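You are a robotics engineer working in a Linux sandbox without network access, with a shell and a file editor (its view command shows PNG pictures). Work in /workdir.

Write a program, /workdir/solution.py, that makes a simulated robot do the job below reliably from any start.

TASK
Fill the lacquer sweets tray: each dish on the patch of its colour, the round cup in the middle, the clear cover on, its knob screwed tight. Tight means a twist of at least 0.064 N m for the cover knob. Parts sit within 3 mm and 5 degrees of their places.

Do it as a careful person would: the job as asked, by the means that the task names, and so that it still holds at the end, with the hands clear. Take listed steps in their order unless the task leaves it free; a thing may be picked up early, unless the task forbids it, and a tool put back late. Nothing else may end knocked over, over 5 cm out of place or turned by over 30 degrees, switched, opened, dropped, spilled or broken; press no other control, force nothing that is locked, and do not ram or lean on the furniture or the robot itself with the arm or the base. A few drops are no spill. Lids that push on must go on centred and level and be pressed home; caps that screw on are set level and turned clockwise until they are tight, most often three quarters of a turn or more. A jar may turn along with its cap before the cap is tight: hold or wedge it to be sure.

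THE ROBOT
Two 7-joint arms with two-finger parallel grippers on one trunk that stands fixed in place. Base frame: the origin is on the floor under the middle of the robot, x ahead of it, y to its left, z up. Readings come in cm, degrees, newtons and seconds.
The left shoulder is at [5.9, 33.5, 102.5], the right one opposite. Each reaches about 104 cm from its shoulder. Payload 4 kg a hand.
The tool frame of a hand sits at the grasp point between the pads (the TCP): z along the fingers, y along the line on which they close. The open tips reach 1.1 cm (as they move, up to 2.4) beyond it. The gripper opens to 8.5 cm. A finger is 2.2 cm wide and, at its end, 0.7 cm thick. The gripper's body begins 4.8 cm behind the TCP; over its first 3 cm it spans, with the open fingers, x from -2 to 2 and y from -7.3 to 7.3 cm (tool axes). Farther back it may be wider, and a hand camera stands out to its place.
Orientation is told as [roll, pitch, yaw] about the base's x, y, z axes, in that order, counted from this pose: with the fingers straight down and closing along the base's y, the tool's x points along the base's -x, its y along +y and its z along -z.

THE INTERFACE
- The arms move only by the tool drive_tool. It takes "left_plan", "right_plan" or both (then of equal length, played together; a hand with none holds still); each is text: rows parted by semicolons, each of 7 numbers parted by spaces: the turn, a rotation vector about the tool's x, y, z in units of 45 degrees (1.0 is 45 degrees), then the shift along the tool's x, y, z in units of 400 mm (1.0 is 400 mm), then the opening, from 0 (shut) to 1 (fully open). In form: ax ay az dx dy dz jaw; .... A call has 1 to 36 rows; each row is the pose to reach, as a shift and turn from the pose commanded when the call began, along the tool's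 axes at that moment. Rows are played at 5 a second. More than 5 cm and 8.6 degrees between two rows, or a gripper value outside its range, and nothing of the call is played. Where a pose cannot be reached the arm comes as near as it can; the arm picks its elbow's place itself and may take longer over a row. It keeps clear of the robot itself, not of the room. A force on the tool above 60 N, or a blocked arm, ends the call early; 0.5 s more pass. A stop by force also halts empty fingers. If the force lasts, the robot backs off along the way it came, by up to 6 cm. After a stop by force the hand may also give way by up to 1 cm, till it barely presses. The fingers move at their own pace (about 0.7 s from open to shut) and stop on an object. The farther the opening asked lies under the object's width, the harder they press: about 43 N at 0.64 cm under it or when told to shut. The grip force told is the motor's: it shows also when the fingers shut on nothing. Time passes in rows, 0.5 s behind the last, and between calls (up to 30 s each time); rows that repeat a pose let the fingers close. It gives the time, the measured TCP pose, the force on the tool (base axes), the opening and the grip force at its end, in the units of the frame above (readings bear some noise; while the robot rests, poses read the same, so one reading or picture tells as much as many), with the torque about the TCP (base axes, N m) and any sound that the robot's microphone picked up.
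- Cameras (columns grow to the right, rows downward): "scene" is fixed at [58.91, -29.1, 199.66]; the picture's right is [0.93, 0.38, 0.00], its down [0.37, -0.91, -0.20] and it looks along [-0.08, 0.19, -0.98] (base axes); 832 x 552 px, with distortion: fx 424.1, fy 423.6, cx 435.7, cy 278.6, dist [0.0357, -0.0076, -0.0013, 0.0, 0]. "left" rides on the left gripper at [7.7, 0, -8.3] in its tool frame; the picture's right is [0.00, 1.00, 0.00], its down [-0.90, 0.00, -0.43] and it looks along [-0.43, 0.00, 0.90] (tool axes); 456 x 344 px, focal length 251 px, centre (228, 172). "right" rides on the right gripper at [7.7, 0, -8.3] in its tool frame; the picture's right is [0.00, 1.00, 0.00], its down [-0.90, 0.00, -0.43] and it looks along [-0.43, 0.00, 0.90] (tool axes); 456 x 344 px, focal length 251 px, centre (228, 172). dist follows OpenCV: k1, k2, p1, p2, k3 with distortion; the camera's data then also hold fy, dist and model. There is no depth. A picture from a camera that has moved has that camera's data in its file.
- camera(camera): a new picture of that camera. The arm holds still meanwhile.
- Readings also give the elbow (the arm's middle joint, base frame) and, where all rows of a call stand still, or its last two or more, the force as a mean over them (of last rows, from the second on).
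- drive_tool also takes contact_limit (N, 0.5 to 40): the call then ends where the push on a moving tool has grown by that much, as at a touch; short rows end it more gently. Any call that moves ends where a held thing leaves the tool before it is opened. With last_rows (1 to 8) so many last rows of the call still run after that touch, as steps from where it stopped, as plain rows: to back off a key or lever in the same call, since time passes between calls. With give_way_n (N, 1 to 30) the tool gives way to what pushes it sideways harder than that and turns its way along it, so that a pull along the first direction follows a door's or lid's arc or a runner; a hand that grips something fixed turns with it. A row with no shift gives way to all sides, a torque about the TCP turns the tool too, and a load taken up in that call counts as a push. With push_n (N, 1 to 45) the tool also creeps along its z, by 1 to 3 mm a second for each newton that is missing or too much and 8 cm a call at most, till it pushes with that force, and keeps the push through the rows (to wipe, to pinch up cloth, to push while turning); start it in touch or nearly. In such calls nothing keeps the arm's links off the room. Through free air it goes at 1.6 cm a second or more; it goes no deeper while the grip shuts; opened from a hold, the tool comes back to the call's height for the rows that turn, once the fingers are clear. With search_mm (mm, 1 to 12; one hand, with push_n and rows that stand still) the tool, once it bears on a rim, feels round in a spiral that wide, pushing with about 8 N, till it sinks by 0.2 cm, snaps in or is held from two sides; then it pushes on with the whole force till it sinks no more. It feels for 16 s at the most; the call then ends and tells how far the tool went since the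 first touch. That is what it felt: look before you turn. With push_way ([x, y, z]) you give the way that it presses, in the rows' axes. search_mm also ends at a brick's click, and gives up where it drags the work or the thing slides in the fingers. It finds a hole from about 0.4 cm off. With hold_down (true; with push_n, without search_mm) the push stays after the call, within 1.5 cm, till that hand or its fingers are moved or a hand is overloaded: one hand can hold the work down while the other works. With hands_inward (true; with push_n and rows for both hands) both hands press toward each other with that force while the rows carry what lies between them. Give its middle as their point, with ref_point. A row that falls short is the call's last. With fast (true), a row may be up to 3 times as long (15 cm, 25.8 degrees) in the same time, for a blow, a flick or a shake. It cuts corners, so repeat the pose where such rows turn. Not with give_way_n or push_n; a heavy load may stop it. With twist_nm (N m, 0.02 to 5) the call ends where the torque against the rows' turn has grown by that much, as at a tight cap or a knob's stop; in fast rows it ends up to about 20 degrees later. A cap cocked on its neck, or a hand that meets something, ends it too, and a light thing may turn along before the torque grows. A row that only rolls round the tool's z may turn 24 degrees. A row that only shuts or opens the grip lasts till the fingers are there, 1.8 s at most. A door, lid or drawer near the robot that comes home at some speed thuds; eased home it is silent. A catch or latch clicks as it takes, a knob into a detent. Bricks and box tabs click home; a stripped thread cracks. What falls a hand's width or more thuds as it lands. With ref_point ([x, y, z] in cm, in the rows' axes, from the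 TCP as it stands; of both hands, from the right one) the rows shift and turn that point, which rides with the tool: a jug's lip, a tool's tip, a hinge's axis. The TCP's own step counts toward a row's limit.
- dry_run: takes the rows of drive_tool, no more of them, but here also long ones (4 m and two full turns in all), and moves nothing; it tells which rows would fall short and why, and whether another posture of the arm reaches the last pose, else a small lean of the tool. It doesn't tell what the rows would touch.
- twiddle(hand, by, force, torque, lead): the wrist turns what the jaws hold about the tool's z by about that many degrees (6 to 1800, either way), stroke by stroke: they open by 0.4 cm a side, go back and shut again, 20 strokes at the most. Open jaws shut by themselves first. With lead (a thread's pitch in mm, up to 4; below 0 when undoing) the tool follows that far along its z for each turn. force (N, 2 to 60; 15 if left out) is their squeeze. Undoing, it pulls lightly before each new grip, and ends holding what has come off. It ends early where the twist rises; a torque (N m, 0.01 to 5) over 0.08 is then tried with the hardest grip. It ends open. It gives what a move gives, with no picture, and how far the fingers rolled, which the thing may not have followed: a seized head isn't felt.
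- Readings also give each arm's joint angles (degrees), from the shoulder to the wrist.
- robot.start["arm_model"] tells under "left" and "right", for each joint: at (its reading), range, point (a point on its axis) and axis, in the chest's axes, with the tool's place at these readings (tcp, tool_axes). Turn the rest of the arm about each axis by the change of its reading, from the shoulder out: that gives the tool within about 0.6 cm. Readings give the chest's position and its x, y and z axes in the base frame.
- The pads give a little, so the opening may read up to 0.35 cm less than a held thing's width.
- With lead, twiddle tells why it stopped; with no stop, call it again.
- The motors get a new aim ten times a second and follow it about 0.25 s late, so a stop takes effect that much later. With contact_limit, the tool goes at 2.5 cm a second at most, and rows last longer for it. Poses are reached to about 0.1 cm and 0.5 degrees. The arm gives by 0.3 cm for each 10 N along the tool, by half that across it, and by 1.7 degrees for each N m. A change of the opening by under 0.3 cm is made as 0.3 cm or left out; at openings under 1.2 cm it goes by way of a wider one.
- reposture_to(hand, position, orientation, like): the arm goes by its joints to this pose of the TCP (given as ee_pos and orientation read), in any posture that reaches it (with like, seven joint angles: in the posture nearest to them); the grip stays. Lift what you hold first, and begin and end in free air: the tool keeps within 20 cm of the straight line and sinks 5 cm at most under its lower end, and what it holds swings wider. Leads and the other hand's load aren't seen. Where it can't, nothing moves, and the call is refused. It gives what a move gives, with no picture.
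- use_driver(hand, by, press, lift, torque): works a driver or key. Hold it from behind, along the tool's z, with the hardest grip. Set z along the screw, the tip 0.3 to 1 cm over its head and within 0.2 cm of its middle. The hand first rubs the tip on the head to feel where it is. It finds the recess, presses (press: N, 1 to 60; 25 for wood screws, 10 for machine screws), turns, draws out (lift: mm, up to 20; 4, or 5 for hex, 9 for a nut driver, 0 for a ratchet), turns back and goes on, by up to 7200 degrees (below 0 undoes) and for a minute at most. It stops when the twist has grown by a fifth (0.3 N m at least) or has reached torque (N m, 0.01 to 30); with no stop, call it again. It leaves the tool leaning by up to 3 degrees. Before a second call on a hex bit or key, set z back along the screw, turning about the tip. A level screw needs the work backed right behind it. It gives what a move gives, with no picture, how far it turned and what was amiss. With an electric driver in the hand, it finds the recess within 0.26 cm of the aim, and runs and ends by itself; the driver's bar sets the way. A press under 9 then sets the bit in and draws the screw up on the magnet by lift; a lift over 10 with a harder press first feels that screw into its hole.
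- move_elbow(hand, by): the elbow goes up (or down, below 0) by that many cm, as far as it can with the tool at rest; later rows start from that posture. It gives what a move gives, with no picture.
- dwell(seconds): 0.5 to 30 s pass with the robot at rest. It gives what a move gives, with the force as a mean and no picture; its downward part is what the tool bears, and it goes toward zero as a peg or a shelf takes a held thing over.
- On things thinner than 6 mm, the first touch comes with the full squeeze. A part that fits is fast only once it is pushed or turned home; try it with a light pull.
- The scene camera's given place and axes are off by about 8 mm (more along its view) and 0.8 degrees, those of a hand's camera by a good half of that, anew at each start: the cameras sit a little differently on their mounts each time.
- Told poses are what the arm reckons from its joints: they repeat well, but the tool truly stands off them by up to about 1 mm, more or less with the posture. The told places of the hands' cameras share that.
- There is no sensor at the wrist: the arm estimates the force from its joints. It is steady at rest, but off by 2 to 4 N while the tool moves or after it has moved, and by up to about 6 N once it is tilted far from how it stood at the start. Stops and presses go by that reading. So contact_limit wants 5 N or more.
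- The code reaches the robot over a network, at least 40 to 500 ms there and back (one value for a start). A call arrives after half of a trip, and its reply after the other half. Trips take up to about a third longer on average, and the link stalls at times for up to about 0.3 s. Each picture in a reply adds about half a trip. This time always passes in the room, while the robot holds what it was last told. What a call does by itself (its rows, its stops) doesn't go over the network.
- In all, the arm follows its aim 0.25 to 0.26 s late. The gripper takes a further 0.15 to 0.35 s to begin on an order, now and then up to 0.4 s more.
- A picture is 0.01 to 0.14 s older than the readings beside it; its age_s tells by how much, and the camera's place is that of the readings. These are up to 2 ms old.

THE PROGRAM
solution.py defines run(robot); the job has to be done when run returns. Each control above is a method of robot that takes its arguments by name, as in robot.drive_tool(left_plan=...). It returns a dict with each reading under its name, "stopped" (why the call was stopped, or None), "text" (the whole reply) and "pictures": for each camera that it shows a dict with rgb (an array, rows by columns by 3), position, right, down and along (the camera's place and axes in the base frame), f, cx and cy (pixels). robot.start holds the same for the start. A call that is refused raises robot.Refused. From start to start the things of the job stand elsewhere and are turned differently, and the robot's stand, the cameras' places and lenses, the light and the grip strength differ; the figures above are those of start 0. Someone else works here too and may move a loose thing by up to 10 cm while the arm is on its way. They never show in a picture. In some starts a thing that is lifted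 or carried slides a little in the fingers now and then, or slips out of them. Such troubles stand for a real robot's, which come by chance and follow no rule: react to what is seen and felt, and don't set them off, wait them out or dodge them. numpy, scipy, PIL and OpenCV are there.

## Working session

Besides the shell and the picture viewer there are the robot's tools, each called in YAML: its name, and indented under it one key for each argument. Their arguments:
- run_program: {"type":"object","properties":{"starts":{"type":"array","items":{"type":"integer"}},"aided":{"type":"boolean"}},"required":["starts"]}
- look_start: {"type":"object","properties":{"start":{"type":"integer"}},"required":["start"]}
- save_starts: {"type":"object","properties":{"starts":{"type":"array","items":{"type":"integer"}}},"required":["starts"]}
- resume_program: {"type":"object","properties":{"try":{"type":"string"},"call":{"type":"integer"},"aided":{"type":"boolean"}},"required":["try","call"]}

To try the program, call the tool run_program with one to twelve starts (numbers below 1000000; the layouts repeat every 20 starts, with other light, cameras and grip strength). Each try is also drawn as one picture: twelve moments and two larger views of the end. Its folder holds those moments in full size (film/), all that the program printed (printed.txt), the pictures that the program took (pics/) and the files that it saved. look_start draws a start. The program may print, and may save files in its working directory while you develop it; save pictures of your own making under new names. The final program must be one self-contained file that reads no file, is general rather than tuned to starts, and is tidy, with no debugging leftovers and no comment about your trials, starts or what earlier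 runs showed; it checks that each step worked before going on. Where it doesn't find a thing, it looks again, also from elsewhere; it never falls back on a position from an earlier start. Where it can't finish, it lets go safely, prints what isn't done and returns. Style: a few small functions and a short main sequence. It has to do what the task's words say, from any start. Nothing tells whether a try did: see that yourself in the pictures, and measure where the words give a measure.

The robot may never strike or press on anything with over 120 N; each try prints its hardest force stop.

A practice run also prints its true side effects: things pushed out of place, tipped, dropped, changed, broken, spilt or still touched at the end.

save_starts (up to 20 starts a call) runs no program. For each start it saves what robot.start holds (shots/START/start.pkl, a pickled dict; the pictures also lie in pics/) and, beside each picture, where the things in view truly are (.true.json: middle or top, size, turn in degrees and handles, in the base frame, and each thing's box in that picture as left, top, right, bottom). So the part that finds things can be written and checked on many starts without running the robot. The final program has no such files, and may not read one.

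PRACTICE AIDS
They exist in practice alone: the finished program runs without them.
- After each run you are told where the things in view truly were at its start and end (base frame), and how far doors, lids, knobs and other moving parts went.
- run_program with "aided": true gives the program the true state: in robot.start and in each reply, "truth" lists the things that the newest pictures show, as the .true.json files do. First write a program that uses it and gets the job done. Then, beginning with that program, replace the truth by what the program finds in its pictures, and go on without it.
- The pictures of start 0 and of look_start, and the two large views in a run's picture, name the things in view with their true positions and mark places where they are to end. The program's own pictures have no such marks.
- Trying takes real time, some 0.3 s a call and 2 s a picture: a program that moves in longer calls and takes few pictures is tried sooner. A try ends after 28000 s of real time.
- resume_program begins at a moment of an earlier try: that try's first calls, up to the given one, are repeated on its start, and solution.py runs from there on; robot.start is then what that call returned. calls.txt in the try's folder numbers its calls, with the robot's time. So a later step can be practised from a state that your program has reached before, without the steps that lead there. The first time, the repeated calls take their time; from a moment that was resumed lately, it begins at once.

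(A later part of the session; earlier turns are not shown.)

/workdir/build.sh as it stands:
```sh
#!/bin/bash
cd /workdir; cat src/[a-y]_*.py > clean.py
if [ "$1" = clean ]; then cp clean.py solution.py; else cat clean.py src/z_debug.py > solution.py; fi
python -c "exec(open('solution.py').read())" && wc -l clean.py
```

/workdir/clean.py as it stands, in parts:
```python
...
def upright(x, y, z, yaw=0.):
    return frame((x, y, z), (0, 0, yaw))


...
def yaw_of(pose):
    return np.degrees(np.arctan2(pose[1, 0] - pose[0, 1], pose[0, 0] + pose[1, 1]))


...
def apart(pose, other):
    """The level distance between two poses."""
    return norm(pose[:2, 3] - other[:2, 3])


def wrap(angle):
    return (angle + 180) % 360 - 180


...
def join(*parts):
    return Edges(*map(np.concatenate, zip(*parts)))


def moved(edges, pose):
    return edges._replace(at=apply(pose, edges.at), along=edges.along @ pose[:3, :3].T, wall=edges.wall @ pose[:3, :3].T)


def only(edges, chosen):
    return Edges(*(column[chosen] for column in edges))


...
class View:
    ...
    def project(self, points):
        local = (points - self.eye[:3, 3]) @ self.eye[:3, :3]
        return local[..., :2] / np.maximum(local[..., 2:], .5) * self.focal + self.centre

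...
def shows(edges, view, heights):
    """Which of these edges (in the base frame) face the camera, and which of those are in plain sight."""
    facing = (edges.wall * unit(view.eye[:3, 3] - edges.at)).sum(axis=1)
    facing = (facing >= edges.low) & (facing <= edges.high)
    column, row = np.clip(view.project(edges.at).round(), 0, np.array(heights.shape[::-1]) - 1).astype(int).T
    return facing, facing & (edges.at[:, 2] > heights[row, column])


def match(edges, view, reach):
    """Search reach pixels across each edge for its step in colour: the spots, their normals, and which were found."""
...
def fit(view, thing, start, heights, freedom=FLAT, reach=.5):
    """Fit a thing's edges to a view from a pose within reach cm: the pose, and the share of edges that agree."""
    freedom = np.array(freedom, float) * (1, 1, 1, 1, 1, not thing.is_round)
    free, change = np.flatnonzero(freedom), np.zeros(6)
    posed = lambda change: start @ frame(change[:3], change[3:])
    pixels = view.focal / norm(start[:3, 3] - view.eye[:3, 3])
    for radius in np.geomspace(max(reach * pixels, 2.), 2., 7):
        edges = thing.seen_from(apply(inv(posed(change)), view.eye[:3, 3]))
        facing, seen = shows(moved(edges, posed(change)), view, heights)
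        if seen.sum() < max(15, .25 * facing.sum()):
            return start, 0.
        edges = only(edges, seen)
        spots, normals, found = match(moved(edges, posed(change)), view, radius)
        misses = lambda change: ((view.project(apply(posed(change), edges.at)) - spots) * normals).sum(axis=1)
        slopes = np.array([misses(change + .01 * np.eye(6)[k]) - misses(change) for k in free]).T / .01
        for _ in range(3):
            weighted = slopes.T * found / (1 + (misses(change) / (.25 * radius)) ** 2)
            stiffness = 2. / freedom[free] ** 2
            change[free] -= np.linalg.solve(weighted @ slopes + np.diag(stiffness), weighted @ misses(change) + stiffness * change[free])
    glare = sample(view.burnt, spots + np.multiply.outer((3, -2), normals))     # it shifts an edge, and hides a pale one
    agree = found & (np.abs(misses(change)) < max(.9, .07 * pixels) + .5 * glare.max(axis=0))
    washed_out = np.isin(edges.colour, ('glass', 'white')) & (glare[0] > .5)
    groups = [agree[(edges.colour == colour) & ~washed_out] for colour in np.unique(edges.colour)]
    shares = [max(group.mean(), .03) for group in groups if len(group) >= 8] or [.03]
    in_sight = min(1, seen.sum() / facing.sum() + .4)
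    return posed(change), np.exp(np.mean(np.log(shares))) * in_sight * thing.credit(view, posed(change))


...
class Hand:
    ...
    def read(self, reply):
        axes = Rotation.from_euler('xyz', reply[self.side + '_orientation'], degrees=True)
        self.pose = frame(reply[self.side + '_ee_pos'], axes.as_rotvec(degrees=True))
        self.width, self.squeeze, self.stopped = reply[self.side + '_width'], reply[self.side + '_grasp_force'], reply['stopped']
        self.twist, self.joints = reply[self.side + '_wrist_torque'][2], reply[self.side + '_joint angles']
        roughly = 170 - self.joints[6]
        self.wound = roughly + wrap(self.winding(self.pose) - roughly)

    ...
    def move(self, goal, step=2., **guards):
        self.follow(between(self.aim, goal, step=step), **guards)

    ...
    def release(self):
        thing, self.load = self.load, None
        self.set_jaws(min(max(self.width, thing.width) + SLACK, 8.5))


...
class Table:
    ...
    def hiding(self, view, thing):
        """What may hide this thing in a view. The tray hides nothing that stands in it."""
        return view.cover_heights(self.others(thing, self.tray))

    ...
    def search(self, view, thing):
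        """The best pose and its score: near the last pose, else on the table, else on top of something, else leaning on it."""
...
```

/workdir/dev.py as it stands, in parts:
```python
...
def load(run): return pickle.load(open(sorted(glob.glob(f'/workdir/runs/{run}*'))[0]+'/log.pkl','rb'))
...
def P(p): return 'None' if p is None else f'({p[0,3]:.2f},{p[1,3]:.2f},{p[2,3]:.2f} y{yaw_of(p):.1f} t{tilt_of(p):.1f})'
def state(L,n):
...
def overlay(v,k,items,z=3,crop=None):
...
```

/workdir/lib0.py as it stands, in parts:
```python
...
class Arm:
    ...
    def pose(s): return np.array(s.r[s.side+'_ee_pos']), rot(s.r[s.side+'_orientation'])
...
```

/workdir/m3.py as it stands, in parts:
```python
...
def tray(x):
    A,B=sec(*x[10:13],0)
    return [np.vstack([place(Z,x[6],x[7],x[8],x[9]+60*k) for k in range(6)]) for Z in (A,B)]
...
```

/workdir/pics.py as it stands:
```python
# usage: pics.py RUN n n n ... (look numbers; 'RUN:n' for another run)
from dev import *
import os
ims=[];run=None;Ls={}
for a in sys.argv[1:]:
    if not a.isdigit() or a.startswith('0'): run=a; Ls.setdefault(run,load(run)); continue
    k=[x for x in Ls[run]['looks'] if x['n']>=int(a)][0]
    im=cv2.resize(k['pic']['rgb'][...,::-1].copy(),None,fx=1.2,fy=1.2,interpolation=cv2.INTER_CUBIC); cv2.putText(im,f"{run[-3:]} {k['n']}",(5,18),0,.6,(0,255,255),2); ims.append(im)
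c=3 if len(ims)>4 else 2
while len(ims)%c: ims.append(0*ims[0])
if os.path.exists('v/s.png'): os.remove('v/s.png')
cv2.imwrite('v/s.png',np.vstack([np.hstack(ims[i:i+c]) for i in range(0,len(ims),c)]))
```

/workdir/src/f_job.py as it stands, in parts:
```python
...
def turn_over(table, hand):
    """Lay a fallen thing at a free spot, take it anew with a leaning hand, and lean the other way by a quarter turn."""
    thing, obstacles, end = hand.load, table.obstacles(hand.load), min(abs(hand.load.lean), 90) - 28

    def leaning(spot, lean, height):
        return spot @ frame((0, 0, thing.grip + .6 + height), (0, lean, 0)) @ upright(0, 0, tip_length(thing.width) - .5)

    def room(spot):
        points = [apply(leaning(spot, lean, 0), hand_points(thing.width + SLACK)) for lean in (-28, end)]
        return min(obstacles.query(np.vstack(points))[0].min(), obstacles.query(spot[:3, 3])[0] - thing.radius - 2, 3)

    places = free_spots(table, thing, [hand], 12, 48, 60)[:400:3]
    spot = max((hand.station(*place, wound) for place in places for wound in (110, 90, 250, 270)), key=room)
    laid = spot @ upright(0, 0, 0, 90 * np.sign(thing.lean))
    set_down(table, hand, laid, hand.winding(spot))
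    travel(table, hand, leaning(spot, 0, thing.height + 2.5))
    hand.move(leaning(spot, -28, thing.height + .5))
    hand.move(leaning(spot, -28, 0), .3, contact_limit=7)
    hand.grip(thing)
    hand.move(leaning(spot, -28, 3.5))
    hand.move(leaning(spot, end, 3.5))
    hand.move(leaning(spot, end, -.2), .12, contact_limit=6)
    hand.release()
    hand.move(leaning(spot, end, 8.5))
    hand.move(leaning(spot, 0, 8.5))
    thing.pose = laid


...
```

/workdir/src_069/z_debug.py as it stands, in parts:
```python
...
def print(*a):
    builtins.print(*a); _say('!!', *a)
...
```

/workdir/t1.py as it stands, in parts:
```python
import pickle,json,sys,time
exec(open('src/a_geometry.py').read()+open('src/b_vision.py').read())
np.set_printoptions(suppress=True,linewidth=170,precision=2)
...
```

```bash
cd /workdir; for s in 401 411; do sed -n '/DROP yellow/,/does not go down/p' runs/069_start$s/debug.txt | grep -E 'hold|< lower|< set_on|!!|> (pick|set_aside|turn_over|pull)|search tray' | cut -c1-140 | head -36; echo; done
```

```text
!! STAGED DROP yellow dish 4
!! Trouble: the yellow dish slipped out of the fingers
> pick  left yellow dish
     hold (0.04,0.03,-3.59 y-89.9 t0.2) -> (0.05,0.05,-3.60 y-89.8 t0.2) [-0.01  0.01  0.15]
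     search tray0 (46.34,6.73,82.00 y1.1 t0.0) 0.44
     search tray0 (46.36,6.76,82.00 y0.9 t0.0) 0.91
   < set_on inf
     hold (0.05,0.05,-3.60 y-89.8 t0.2) -> (0.05,0.05,-3.60 y-89.8 t0.2) [-0.01  0.   -0.02]
     search tray0 (46.32,6.75,82.00 y0.9 t0.0) 0.40
     search tray0 (46.34,6.79,82.00 y0.9 t0.0) 0.93
   < set_on inf
     hold (0.05,0.05,-3.60 y-89.8 t0.2) -> (0.05,0.05,-3.60 y-89.8 t0.2) [-0.    0.   -0.03]
     search tray0 (46.33,6.77,82.00 y1.1 t0.0) 0.43
     search tray0 (46.32,6.78,82.00 y0.9 t0.0) 0.94
   < set_on inf
     hold (0.05,0.05,-3.60 y-89.8 t0.2) -> (0.05,0.05,-3.60 y-89.8 t0.2) [-0.   -0.    0.03]
     search tray0 (46.35,6.75,82.00 y1.0 t0.0) 0.43
     search tray0 (46.37,6.78,82.00 y1.0 t0.0) 0.95
   < set_on inf
     hold (0.05,0.05,-3.60 y-89.8 t0.2) -> (0.05,0.05,-3.60 y-89.8 t0.2) [ 0.   -0.    0.02]
     search tray0 (46.30,6.75,82.00 y1.1 t0.0) 0.45
     search tray0 (46.35,6.78,82.00 y0.9 t0.0) 0.94
   < set_on inf
!! Trouble: the yellow dish does not go down on its seat

!! STAGED DROP yellow dish 10
!! Trouble: the yellow dish slipped out of the fingers
> pick  left yellow dish
> set_aside  left
     hold (0.25,0.24,-3.87 y-90.0 t13.8) -> (0.93,0.01,-3.68 y-93.9 t13.8) [ 0.05 -0.06 -3.9 ]
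   < lower 0.2898829311556881
> pick  left yellow dish
     hold (0.03,0.02,-3.58 y-89.9 t0.3) -> (0.09,-0.02,-3.67 y-89.6 t0.3) [-0.02  0.05  0.32]
     search tray0 (57.48,-1.44,82.00 y-3.9 t0.0) 0.43
     search tray0 (57.50,-1.46,82.00 y-4.0 t0.0) 0.94
   < set_on inf
     hold (0.09,-0.02,-3.67 y-89.6 t0.3) -> (0.09,-0.01,-3.67 y-89.6 t0.3) [-0.02  0.04  0.03]
     search tray0 (57.49,-1.45,82.00 y-3.9 t0.0) 0.45
     search tray0 (57.46,-1.46,82.00 y-4.0 t0.0) 0.94
   < set_on inf
     hold (0.09,-0.01,-3.67 y-89.6 t0.3) -> (0.08,-0.01,-3.67 y-89.6 t0.2) [-0.02  0.04 -0.  ]
     search tray0 (57.50,-1.44,82.00 y-4.0 t0.0) 0.44
     search tray0 (57.46,-1.48,82.00 y-4.0 t0.0) 0.93
   < set_on inf
     hold (0.08,-0.01,-3.67 y-89.6 t0.2) -> (0.08,-0.00,-3.66 y-89.6 t0.2) [-0.02  0.04  0.  ]
     search tray0 (57.50,-1.42,82.00 y-4.0 t0.0) 0.44
     search tray0 (57.45,-1.49,82.00 y-4.0 t0.0) 0.94
   < set_on inf
     hold (0.08,-0.00,-3.66 y-89.6 t0.2) -> (0.08,-0.00,-3.66 y-89.6 t0.2) [-0.03  0.04 -0.02]
     search tray0 (57.49,-1.44,82.00 y-3.8 t0.0) 0.44
     search tray0 (57.47,-1.48,82.00 y-4.0 t0.0) 0.94
   < set_on inf
!! Trouble: the yellow dish does not go down on its seat
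```

```bash
cd /workdir; awk '/^  476 LOOK/,/^  504 LOOK/' runs/069_start409/debug.txt | grep -v 'search knob[1-9]' | cut -c1-175 | sed 's/ j \[[^]]*\]//' | head -60; grep -n 'LOOK' runs/069_start401/debug.txt | awk '{print $2}' | tr '\n' ' ' >/dev/null; sed -n '/DROP yellow/,/does not go down/p' runs/069_start401/debug.txt | grep -B2 'search tray0.*0.4' | grep LOOK | head -2;  sed -n '/DROP yellow/,/does not go down/p' runs/069_start411/debug.txt | grep -B2 'search tray0.*0.4' | grep LOOK | head -2
```

```text
  476 LOOK right
     search knob0 (45.22,-32.23,82.00 y-68.1 t0.0) 0.31
  477 t948.8 r n1 (45.61,-32.05,88.87 y-158.6 t0.4) w160 jaw 4.12 0.1 F[0.6, 1.9, -0.2] Tz 0.16   
  478 t951.8 r n12 (45.58,-32.10,85.26 y-158.6 t0.3) w160 jaw 4.12 0.0 F[-0.8, 0.5, -0.3] Tz 0.25 {'contact_limit': 7}  
  479 t953.7 r n1 (45.59,-32.08,85.29 y-158.6 t0.2) w160 jaw 2.88 25.5 F[-0.3, 1.9, -0.7] Tz 0.12   
  480 t954.5 r n1 (45.67,-32.10,86.82 y-158.6 t0.2) w160 jaw 2.88 24.7 F[-0.3, 1.8, -1.0] Tz 0.27   
> turn_over  right
  481 t955.8 r n2 (45.71,-32.12,89.30 y-158.6 t0.0) w160 jaw 2.88 25.4 F[-2.6, -0.4, -1.4] Tz 0.21   
  482 t960.4 r n20 (32.76,-7.03,89.26 y-168.6 t0.3) w213 jaw 2.88 25.4 F[-1.3, 2.6, -1.1] Tz 0.22   
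  483 t964.1 r n16 (35.95,18.05,89.18 y169.0 t0.2) w250 jaw 2.88 25.2 F[-0.8, 1.2, -2.4] Tz 0.22   
  484 LOOK right
     hold (-0.05,-0.00,-3.29 y90.2 t0.2) -> (-0.16,0.02,-3.12 y90.3 t0.2) [ 0.   -0.    0.13]
> lower right
  485 t965.2 r n1 (35.86,17.95,89.12 y169.0 t0.3) w250 jaw 2.88 25.9 F[0.7, 1.0, -0.1] Tz 0.29   
  486 t969.8 r n20 (35.86,18.00,86.78 y169.0 t0.2) w250 jaw 2.88 24.6 F[0.6, 0.9, -0.7] Tz 0.34 {'contact_limit': 6}  
  487 t973.8 r n18 (35.87,18.00,85.29 y169.0 t0.2) w250 jaw 2.88 25.2 F[-1.5, 0.3, 0.0] Tz 0.35 {'contact_limit': 6} stopped in row 17 (right 
   < lower 0.16555511897669817
> let_go right
  488 t975.0 r n1 (35.87,18.00,85.29 y169.0 t0.2) w250 jaw 4.0 0.0 F[-1.4, 0.6, -0.5] Tz 0.35   
  489 t976.1 r n3 (35.90,18.00,90.27 y169.0 t0.2) w250 jaw 4.0 0.1 F[1.0, 1.7, -0.5] Tz 0.22   
  490 t977.5 r n4 (36.01,18.09,90.85 y169.5 t0.2) w250 jaw 4.0 0.0 F[-1.3, 1.2, -1.7] Tz 0.17   
  491 t979.0 r n4 (36.93,17.80,88.69 y169.4 t28.1) w249 jaw 4.0 0.0 F[-1.0, -0.2, -0.7] Tz 0.02   
  492 t982.0 r n12 (36.85,17.87,85.16 y169.4 t28.1) w249 jaw 4.0 0.1 F[-1.9, 0.4, -0.8] Tz 0.3 {'contact_limit': 7}  
  493 t984.0 r n1 (36.85,17.86,85.16 y169.4 t28.1) w249 jaw 2.88 25.1 F[-1.6, 0.8, -0.6] Tz 0.34   
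  494 t985.0 r n2 (36.84,17.83,88.63 y169.4 t28.0) w249 jaw 2.88 25.3 F[-0.8, 1.6, -0.4] Tz 0.19   
  495 t989.5 r n13 (34.49,18.28,87.92 y169.1 t57.0) w252 jaw 2.88 25.1 F[2.7, 1.0, -2.6] Tz 0.13   ['right hand out of reach, approached as fa
  496 t990.9 r n20 (34.49,18.28,87.80 y169.1 t56.9) w252 jaw 2.88 25.1 F[2.5, -0.4, -0.8] Tz 0.29 {'contact_limit': 6}  ['right hand out of re
  497 t991.7 r n12 (34.50,18.28,87.80 y169.1 t56.9) w252 jaw 2.88 25.7 F[2.6, -0.3, -0.8] Tz 0.29 {'contact_limit': 6}  ['right hand out of re
  498 t992.9 r n1 (34.49,18.28,87.81 y169.7 t56.9) w251 jaw 4.0 0.0 F[3.0, 0.0, -0.8] Tz 0.09   ['heard: thud']
  499 t994.0 r n3 (34.38,18.30,92.99 y169.6 t61.9) w251 jaw 4.0 0.0 F[2.9, 1.0, -2.5] Tz -0.29   ['heard: thud']
  500 t996.4 r n9 (35.91,18.12,93.86 y169.6 t0.3) w250 jaw 4.0 0.1 F[-1.5, 0.7, -1.3] Tz 0.17   
> pick  right knob
  501 t998.2 r n6 (35.99,17.98,88.86 y169.4 t0.4) w250 jaw 4.0 0.0 F[-0.4, 1.5, 0.4] Tz 0.17   
  502 LOOK right
     search knob0 (33.28,17.54,82.00 y0.0 t0.0) 0.14
> find  knob
  503 t1001.2 r n8 (35.96,17.97,98.97 y169.4 t0.1) w250 jaw 4.0 0.1 F[0.1, 1.3, -2.1] Tz 0.24   
  504 LOOK right
  264 LOOK left
  270 LOOK left
  231 LOOK left
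  237 LOOK left
```

```bash
cd /workdir; grep -E '^  (494|495|496) ' runs/069_start409/debug.txt | cut -c1-420; cat > t_to.py <<'E'
import glob,re
for f in sorted(glob.glob('runs/0[4-6]*/debug.txt')):
    L=open(f).read().split('\n')
    for i,l in enumerate(L):
        if l.startswith('> turn_over'):
            seg=[]
            for x in L[i+1:i+40]:
                if x.startswith(('> pick','!!','> find')): break
                seg.append(x)
            lean=[x for x in seg if re.search(r' t([4-6]\d)\.\d\) ',x)]
            if lean:
                x=[y for y in lean if 'contact' in y][-1:] or lean[-1:]
                print(f[5:17],re.search(r'[lr] n\d+ (\(.*?\) w\S+ j \[.*?\])',x[0])[0],'OUT' if any('out of reach' in y for y in seg) else '','stop' if 'stopped' in x[0] else '', 'thud' if any('thud' in y for y in seg) else '')
E
python t_to.py | tail -40; python pics.py 069_start401 264 069_start411 231
```

```text
  494 t985.0 r n2 (36.84,17.83,88.63 y169.4 t28.0) w249 j [49, 58, 6, 48, -28, 91, -52] jaw 2.88 25.3 F[-0.8, 1.6, -0.4] Tz 0.19   
  495 t989.5 r n13 (34.49,18.28,87.92 y169.1 t57.0) w252 j [92, 54, 10, 81, 54, 67, -129] jaw 2.88 25.1 F[2.7, 1.0, -2.6] Tz 0.13   ['right hand out of reach, approached as far as the arm can: row 13 (row 13: the arm would meet the other arm; short by 0.1 cm and 5.0 degrees)']
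  496 t990.9 r n20 (34.49,18.28,87.80 y169.1 t56.9) w252 j [92, 54, 10, 81, 54, 67, -129] jaw 2.88 25.1 F[2.5, -0.4, -0.8] Tz 0.29 {'contact_limit': 6}  ['right hand out of reach, approached as far as the arm can: row 4 (row 4: the arm would meet the other arm; short by 0.4 cm and 0.0 degrees)']
040_start54/ r n11 (48.43,-10.77,85.16 y116.3 t44.9) w272 j [84, 63, 61, 90, -9, 60, -97]  stop 
042_start54/ r n11 (48.38,-10.75,85.27 y116.4 t44.9) w272 j [84, 64, 62, 90, -10, 60, -96]  stop 
043_start59/ r n11 (53.01,-7.08,85.37 y138.0 t44.7) w251 j [88, 65, 68, 95, -19, 44, -73]  stop 
047_start106 l n11 (51.49,62.37,84.10 y141.7 t61.9) w109 j [-89, 70, -50, 89, -21, 46, 116]  stop 
047_start106 l n11 (61.67,44.60,84.03 y120.6 t62.0) w109 j [-61, 67, -39, 84, -33, 52, 124]  stop 
047_start106 l n11 (53.67,38.59,84.30 y115.3 t62.2) w109 j [-58, 58, -27, 101, -48, 54, 144]  stop 
065_start339 l n11 (45.34,62.99,84.26 y-70.9 t62.1) w251 j [36, 94, 90, 100, -41, 52, -65]  stop 
066_start400 r n11 (58.09,-18.63,85.04 y124.4 t62.0) w252 j [82, 82, 76, 92, -18, 46, -83]  stop 
066_start402 r n11 (39.43,15.47,84.16 y164.0 t61.9) w251 j [92, 61, 17, 81, 53, 64, -134]   
066_start402 r n11 (53.35,-23.80,85.06 y119.9 t44.9) w252 j [57, 46, 30, 104, 35, 44, -122]  stop 
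066_start403 r n11 (50.44,-15.90,84.06 y-67.1 t62.1) w89 j [-12, 60, -5, 82, -46, 82, 146]  stop 
066_start403 r n11 (50.65,-16.07,84.26 y110.0 t61.2) w271 j [85, 84, 78, 85, -20, 68, -91]  stop 
066_start403 r n11 (53.57,-16.75,85.13 y108.0 t61.3) w271 j [81, 91, 89, 80, -30, 74, -83]  stop 
066_start403 r n11 (33.91,19.03,85.33 y-46.6 t44.9) w109 j [40, 52, 0, 81, -52, 63, 125]  stop 
066_start406 l n11 (52.24,62.67,84.21 y141.6 t62.1) w109 j [-69, 59, -12, 89, -58, 65, 142]  stop 
066_start406 l n12 (52.19,62.68,83.90 y141.6 t61.9) w109 j [-74, 60, -20, 88, -52, 60, 138]   
066_start406 l n11 (60.73,40.62,83.84 y117.0 t61.8) w109 j [-64, 71, -51, 87, -19, 46, 114]  stop 
066_start406 r n11 (49.74,-6.91,84.41 y139.2 t62.4) w252 j [100, 80, 73, 98, -13, 43, -88]   
066_start406 r n11 (49.75,-6.94,85.08 y139.7 t62.0) w252 j [96, 70, 60, 98, 9, 42, -106]  stop 
066_start407 l n11 (50.26,55.72,83.94 y135.2 t61.8) w109 j [-59, 55, 1, 98, -65, 72, 152]   
066_start407 r n11 (51.24,-17.01,85.37 y128.5 t62.1) w252 j [96, 96, 94, 104, -45, 53, -59]  stop 
066_start407 r n11 (52.17,-16.00,84.61 y129.3 t61.9) w251 j [95, 95, 92, 102, -44, 53, -60]  stop 
066_start407 r n11 (48.89,-14.79,84.30 y131.4 t61.9) w252 j [100, 90, 86, 106, -36, 47, -68]   
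066_start407 r n11 (48.97,-15.75,84.97 y130.3 t61.9) w252 j [99, 86, 82, 106, -30, 45, -73]  stop 
069_start401 r n11 (49.08,-14.97,85.28 y131.9 t45.1) w251 j [90, 62, 69, 108, -17, 37, -75]  stop 
069_start409 r n11 (35.00,16.24,84.35 y168.3 t62.1) w251 j [91, 59, 6, 84, 62, 70, -140]  stop 
069_start409 r n11 (34.04,16.22,84.01 y169.0 t61.9) w251 j [93, 59, 8, 86, 61, 68, -141]   
069_start409 r n12 (34.50,18.28,87.80 y169.1 t56.9) w252 j [92, 54, 10, 81, 54, 67, -129] OUT  thud
069_start410 l n20 (55.71,39.76,85.69 y-100.3 t62.0) w252 j [65, 86, 83, 99, -29, 48, -73]  stop 
069_start410 l n11 (53.35,42.10,84.82 y120.1 t62.1) w109 j [-48, 53, -6, 102, -62, 67, 152]  stop 
069_start410 r n11 (46.71,-7.93,84.85 y140.4 t62.1) w252 j [95, 63, 48, 103, 28, 44, -125]  stop 
069_start412 r n11 (50.58,-16.77,85.25 y108.9 t44.8) w272 j [77, 62, 61, 91, -8, 59, -97]  stop 
```

View /workdir/v/s.png

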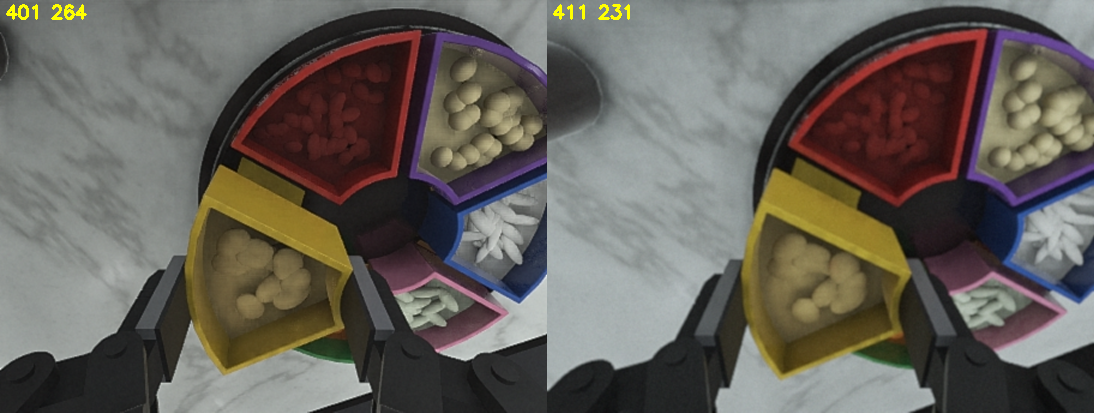

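```bash
cd /workdir; cat > t_tr.py <<'E'
from dev import *
ims=[]
for run,n in (('069_start401',264),('069_start411',231)):
    L=load(run); t,v,k=state(L,n); H=t.hiding(v,t.tray)
    p,s=t.search(v,t.tray); e=moved(t.tray.edges,p); f,seen=shows(e,v,H); e2=only(e,seen)
    sp,nm,ok=match(e2,v,2.); d=np.abs(((v.project(e2.at)-sp)*nm).sum(1)); pix=v.focal/norm(p[:3,3]-v.eye[:3,3]); ag=ok&(d<max(.9,.07*pix))
    print(P(p),round(s,2),seen.sum(),f.sum(),{str(c):(int(ag[e2.colour==c].sum()),int((e2.colour==c).sum())) for c in np.unique(e2.colour)})
    ims.append(overlay(v,k,[(t.tray,p,H)],2,(100,0,456,344)))
cv2.imwrite('v/s.png',np.hstack(ims))
E
rm -f v/s.png; python t_tr.py; python - <<'E'
import glob,re,collections
out=collections.defaultdict(list)
for f in sorted(glob.glob('/workdir/runs/0[4-6]*/debug.txt')):
    L=open(f).read().split('\n'); name=None
    for i,l in enumerate(L):
        if l.startswith('> pick'): name=' '.join(l.split()[3:])
        if l.startswith('     hold') and L[i+1].startswith('     search tray'): out[name].append((float(L[i+1].split()[-1]),f.split('/')[3]))
for k,v in out.items():
    v.sort(); print(k,len(v),[a for a,b in v[:len(v)//2:max(1,len(v)//24)]],sorted({b for a,b in v if a<.5}))
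E
```

```text
(46.34,6.73,82.00 y1.1 t0.0) 0.84 205 417 {'black': (30, 30), 'blue': (33, 33), 'green': (0, 8), 'pink': (17, 22), 'purple': (32, 43), 'red': (54, 67), 'yellow': (2, 2)}
(57.48,-1.44,82.00 y-3.9 t0.0) 0.46 192 411 {'black': (31, 31), 'blue': (27, 29), 'green': (0, 8), 'pink': (23, 23), 'purple': (28, 39), 'red': (48, 60), 'yellow': (2, 2)}
purple dish 178 [0.66, 0.74, 0.76, 0.79, 0.81, 0.85, 0.87, 0.87, 0.87, 0.89, 0.9, 0.9, 0.91] []
green dish 174 [0.64, 0.75, 0.76, 0.78, 0.8, 0.81, 0.82, 0.83, 0.85, 0.86, 0.86, 0.88, 0.89] []
red dish 176 [0.55, 0.64, 0.66, 0.67, 0.7, 0.71, 0.72, 0.73, 0.74, 0.75, 0.76, 0.77, 0.78] []
pink dish 172 [0.47, 0.6, 0.65, 0.67, 0.69, 0.71, 0.72, 0.74, 0.75, 0.76, 0.78, 0.79, 0.8] ['066_start403']
blue dish 181 [0.29, 0.5, 0.61, 0.64, 0.65, 0.68, 0.69, 0.7, 0.71, 0.72, 0.73, 0.74, 0.75] ['043_start55', '055_start207', '055_start276', '063_start349', '067_start401', '069_start401']
yellow dish 199 [0.39, 0.44, 0.44, 0.52, 0.63, 0.69, 0.7, 0.71, 0.72, 0.73, 0.73, 0.75, 0.76] ['063_start393', '066_start403', '069_start401', '069_start411']
cup 158 [0.34, 0.68, 0.74, 0.77, 0.81, 0.83, 0.84, 0.85, 0.86, 0.87, 0.88, 0.88, 0.89, 0.91] ['066_start403']
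cover 154 [0.58, 0.63, 0.65, 0.66, 0.68, 0.69, 0.7, 0.71, 0.72, 0.73, 0.74, 0.75, 0.8] []
```

View /workdir/v/s.png

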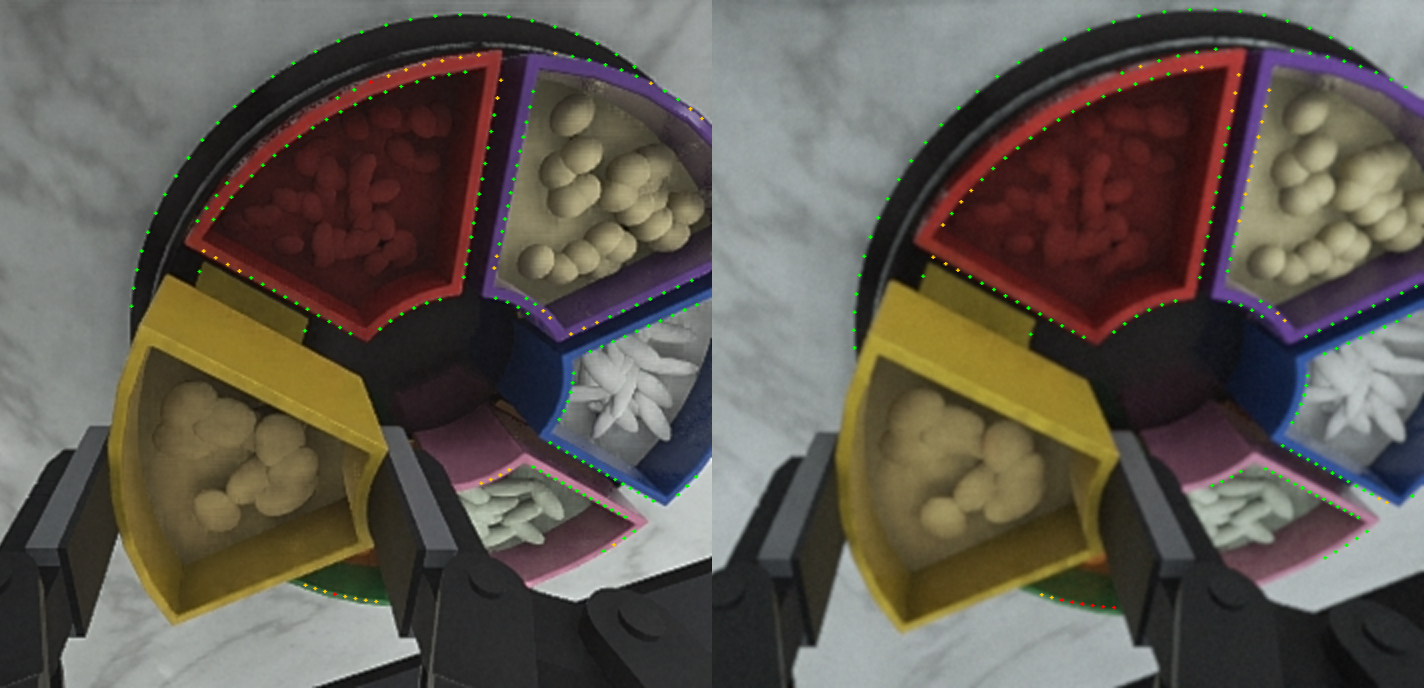

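```bash
cd /workdir; cp clean.py clean_069.py; python - <<'E'
def sub(p,*pairs):
    s=open(p).read()
    for a,b in pairs:
        assert s.count(a)==1,(p,a,s.count(a)); s=s.replace(a,b)
    open(p,'w').write(s)
sub('src/b_vision.py',
('''    shares = [max(group.mean(), .03) for group in groups if len(group) >= 8] or [.03]
''','''    shares = sorted(max(group.mean(), .03) for group in groups if len(group) >= 8) or [.03]
    shares = shares[len(shares) // 5:]      # of the tray's many colours, one may be amiss
'''))
sub('src/f_job.py',
('''    hand.move(leaning(spot, end, 3.5))
    hand.move(leaning(spot, end, -.2), .12, contact_limit=6)
    hand.release()
    hand.move(leaning(spot, end, 8.5))
''','''    for lean in (end, end - 15, -28):       # it leans less where the arm cannot get down so
        hand.move(leaning(spot, lean, 3.5))
        hand.move(down := leaning(spot, lean, -.2), .12, contact_limit=6)
        if hand.stopped or hand.pose[2, 3] < down[2, 3] + .5:
            break
    hand.release()
    hand.move(leaning(spot, lean, 8.5))
'''))
E
./build.sh; cat > t_tr2.py <<'E'
from dev import *
old={}; exec(open('clean_069.py').read(),old)
rng=np.random.default_rng(0); W=[];R=[]
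for run in ('069_start401','069_start411','063_start349','063_start393','066_start403'):
    L=load(run)
    for k in [x for x in L['looks'] if x['load'] and x['poses']['tray'] is not None and apart(x['hand'],x['poses']['tray'])<7][::2]:
        t,v,k=state(L,k['n']); H=t.hiding(v,t.tray); true,s=fit(v,t.tray,t.tray.pose,H,reach=.8)
        R.append((old['fit'](v,t.tray,t.tray.pose,H,reach=.8)[1],s))
        for _ in range(5):
            a=rng.uniform(0,6.3); r=rng.uniform(.8,2.5); st=true@upright(r*np.cos(a),r*np.sin(a),0,rng.choice([0,1])*rng.uniform(-25,25))
            p,s=fit(v,t.tray,st,H,reach=.8)
            if apart(p,true)>.15 or abs(wrap(yaw_of(p)-yaw_of(true)))>1.5: W.append((old['fit'](v,t.tray,st,H,reach=.8)[1],s,apart(p,true),wrap(yaw_of(p)-yaw_of(true))))
R=np.array(R);W=np.array(W)
print('right',len(R),np.sort(R,0)[:10].T); print('wrong',len(W)); print(W[np.argsort(-W[:,1])][:12])
E
python t_tr2.py
```

```text
1198 clean.py
right 59 [[0.4  0.43 0.43 0.43 0.44 0.44 0.44 0.44 0.44 0.44]
 [0.65 0.69 0.7  0.72 0.72 0.74 0.75 0.75 0.76 0.76]]
wrong 158
[[ 0.55  0.61  0.03 -6.67]
 [ 0.4   0.43  0.   14.26]
 [ 0.27  0.38  0.01 13.57]
 [ 0.25  0.37  0.26  1.96]
 [ 0.28  0.35  0.02 14.91]
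 [ 0.22  0.33  0.85  0.02]
 [ 0.23  0.32  1.62 -0.11]
 [ 0.22  0.3   1.11 -0.16]
 [ 0.2   0.3   1.26  0.06]
 [ 0.2   0.3   0.49  2.26]
 [ 0.18  0.29  1.36 -0.13]
 [ 0.17  0.29  1.73 -0.14]]
```

```bash
cd /workdir; ./build.sh; cat stress.py >> solution.py; python -c "exec(open('solution.py').read())"; cp -r src src_070
```

```text
1198 clean.py
```

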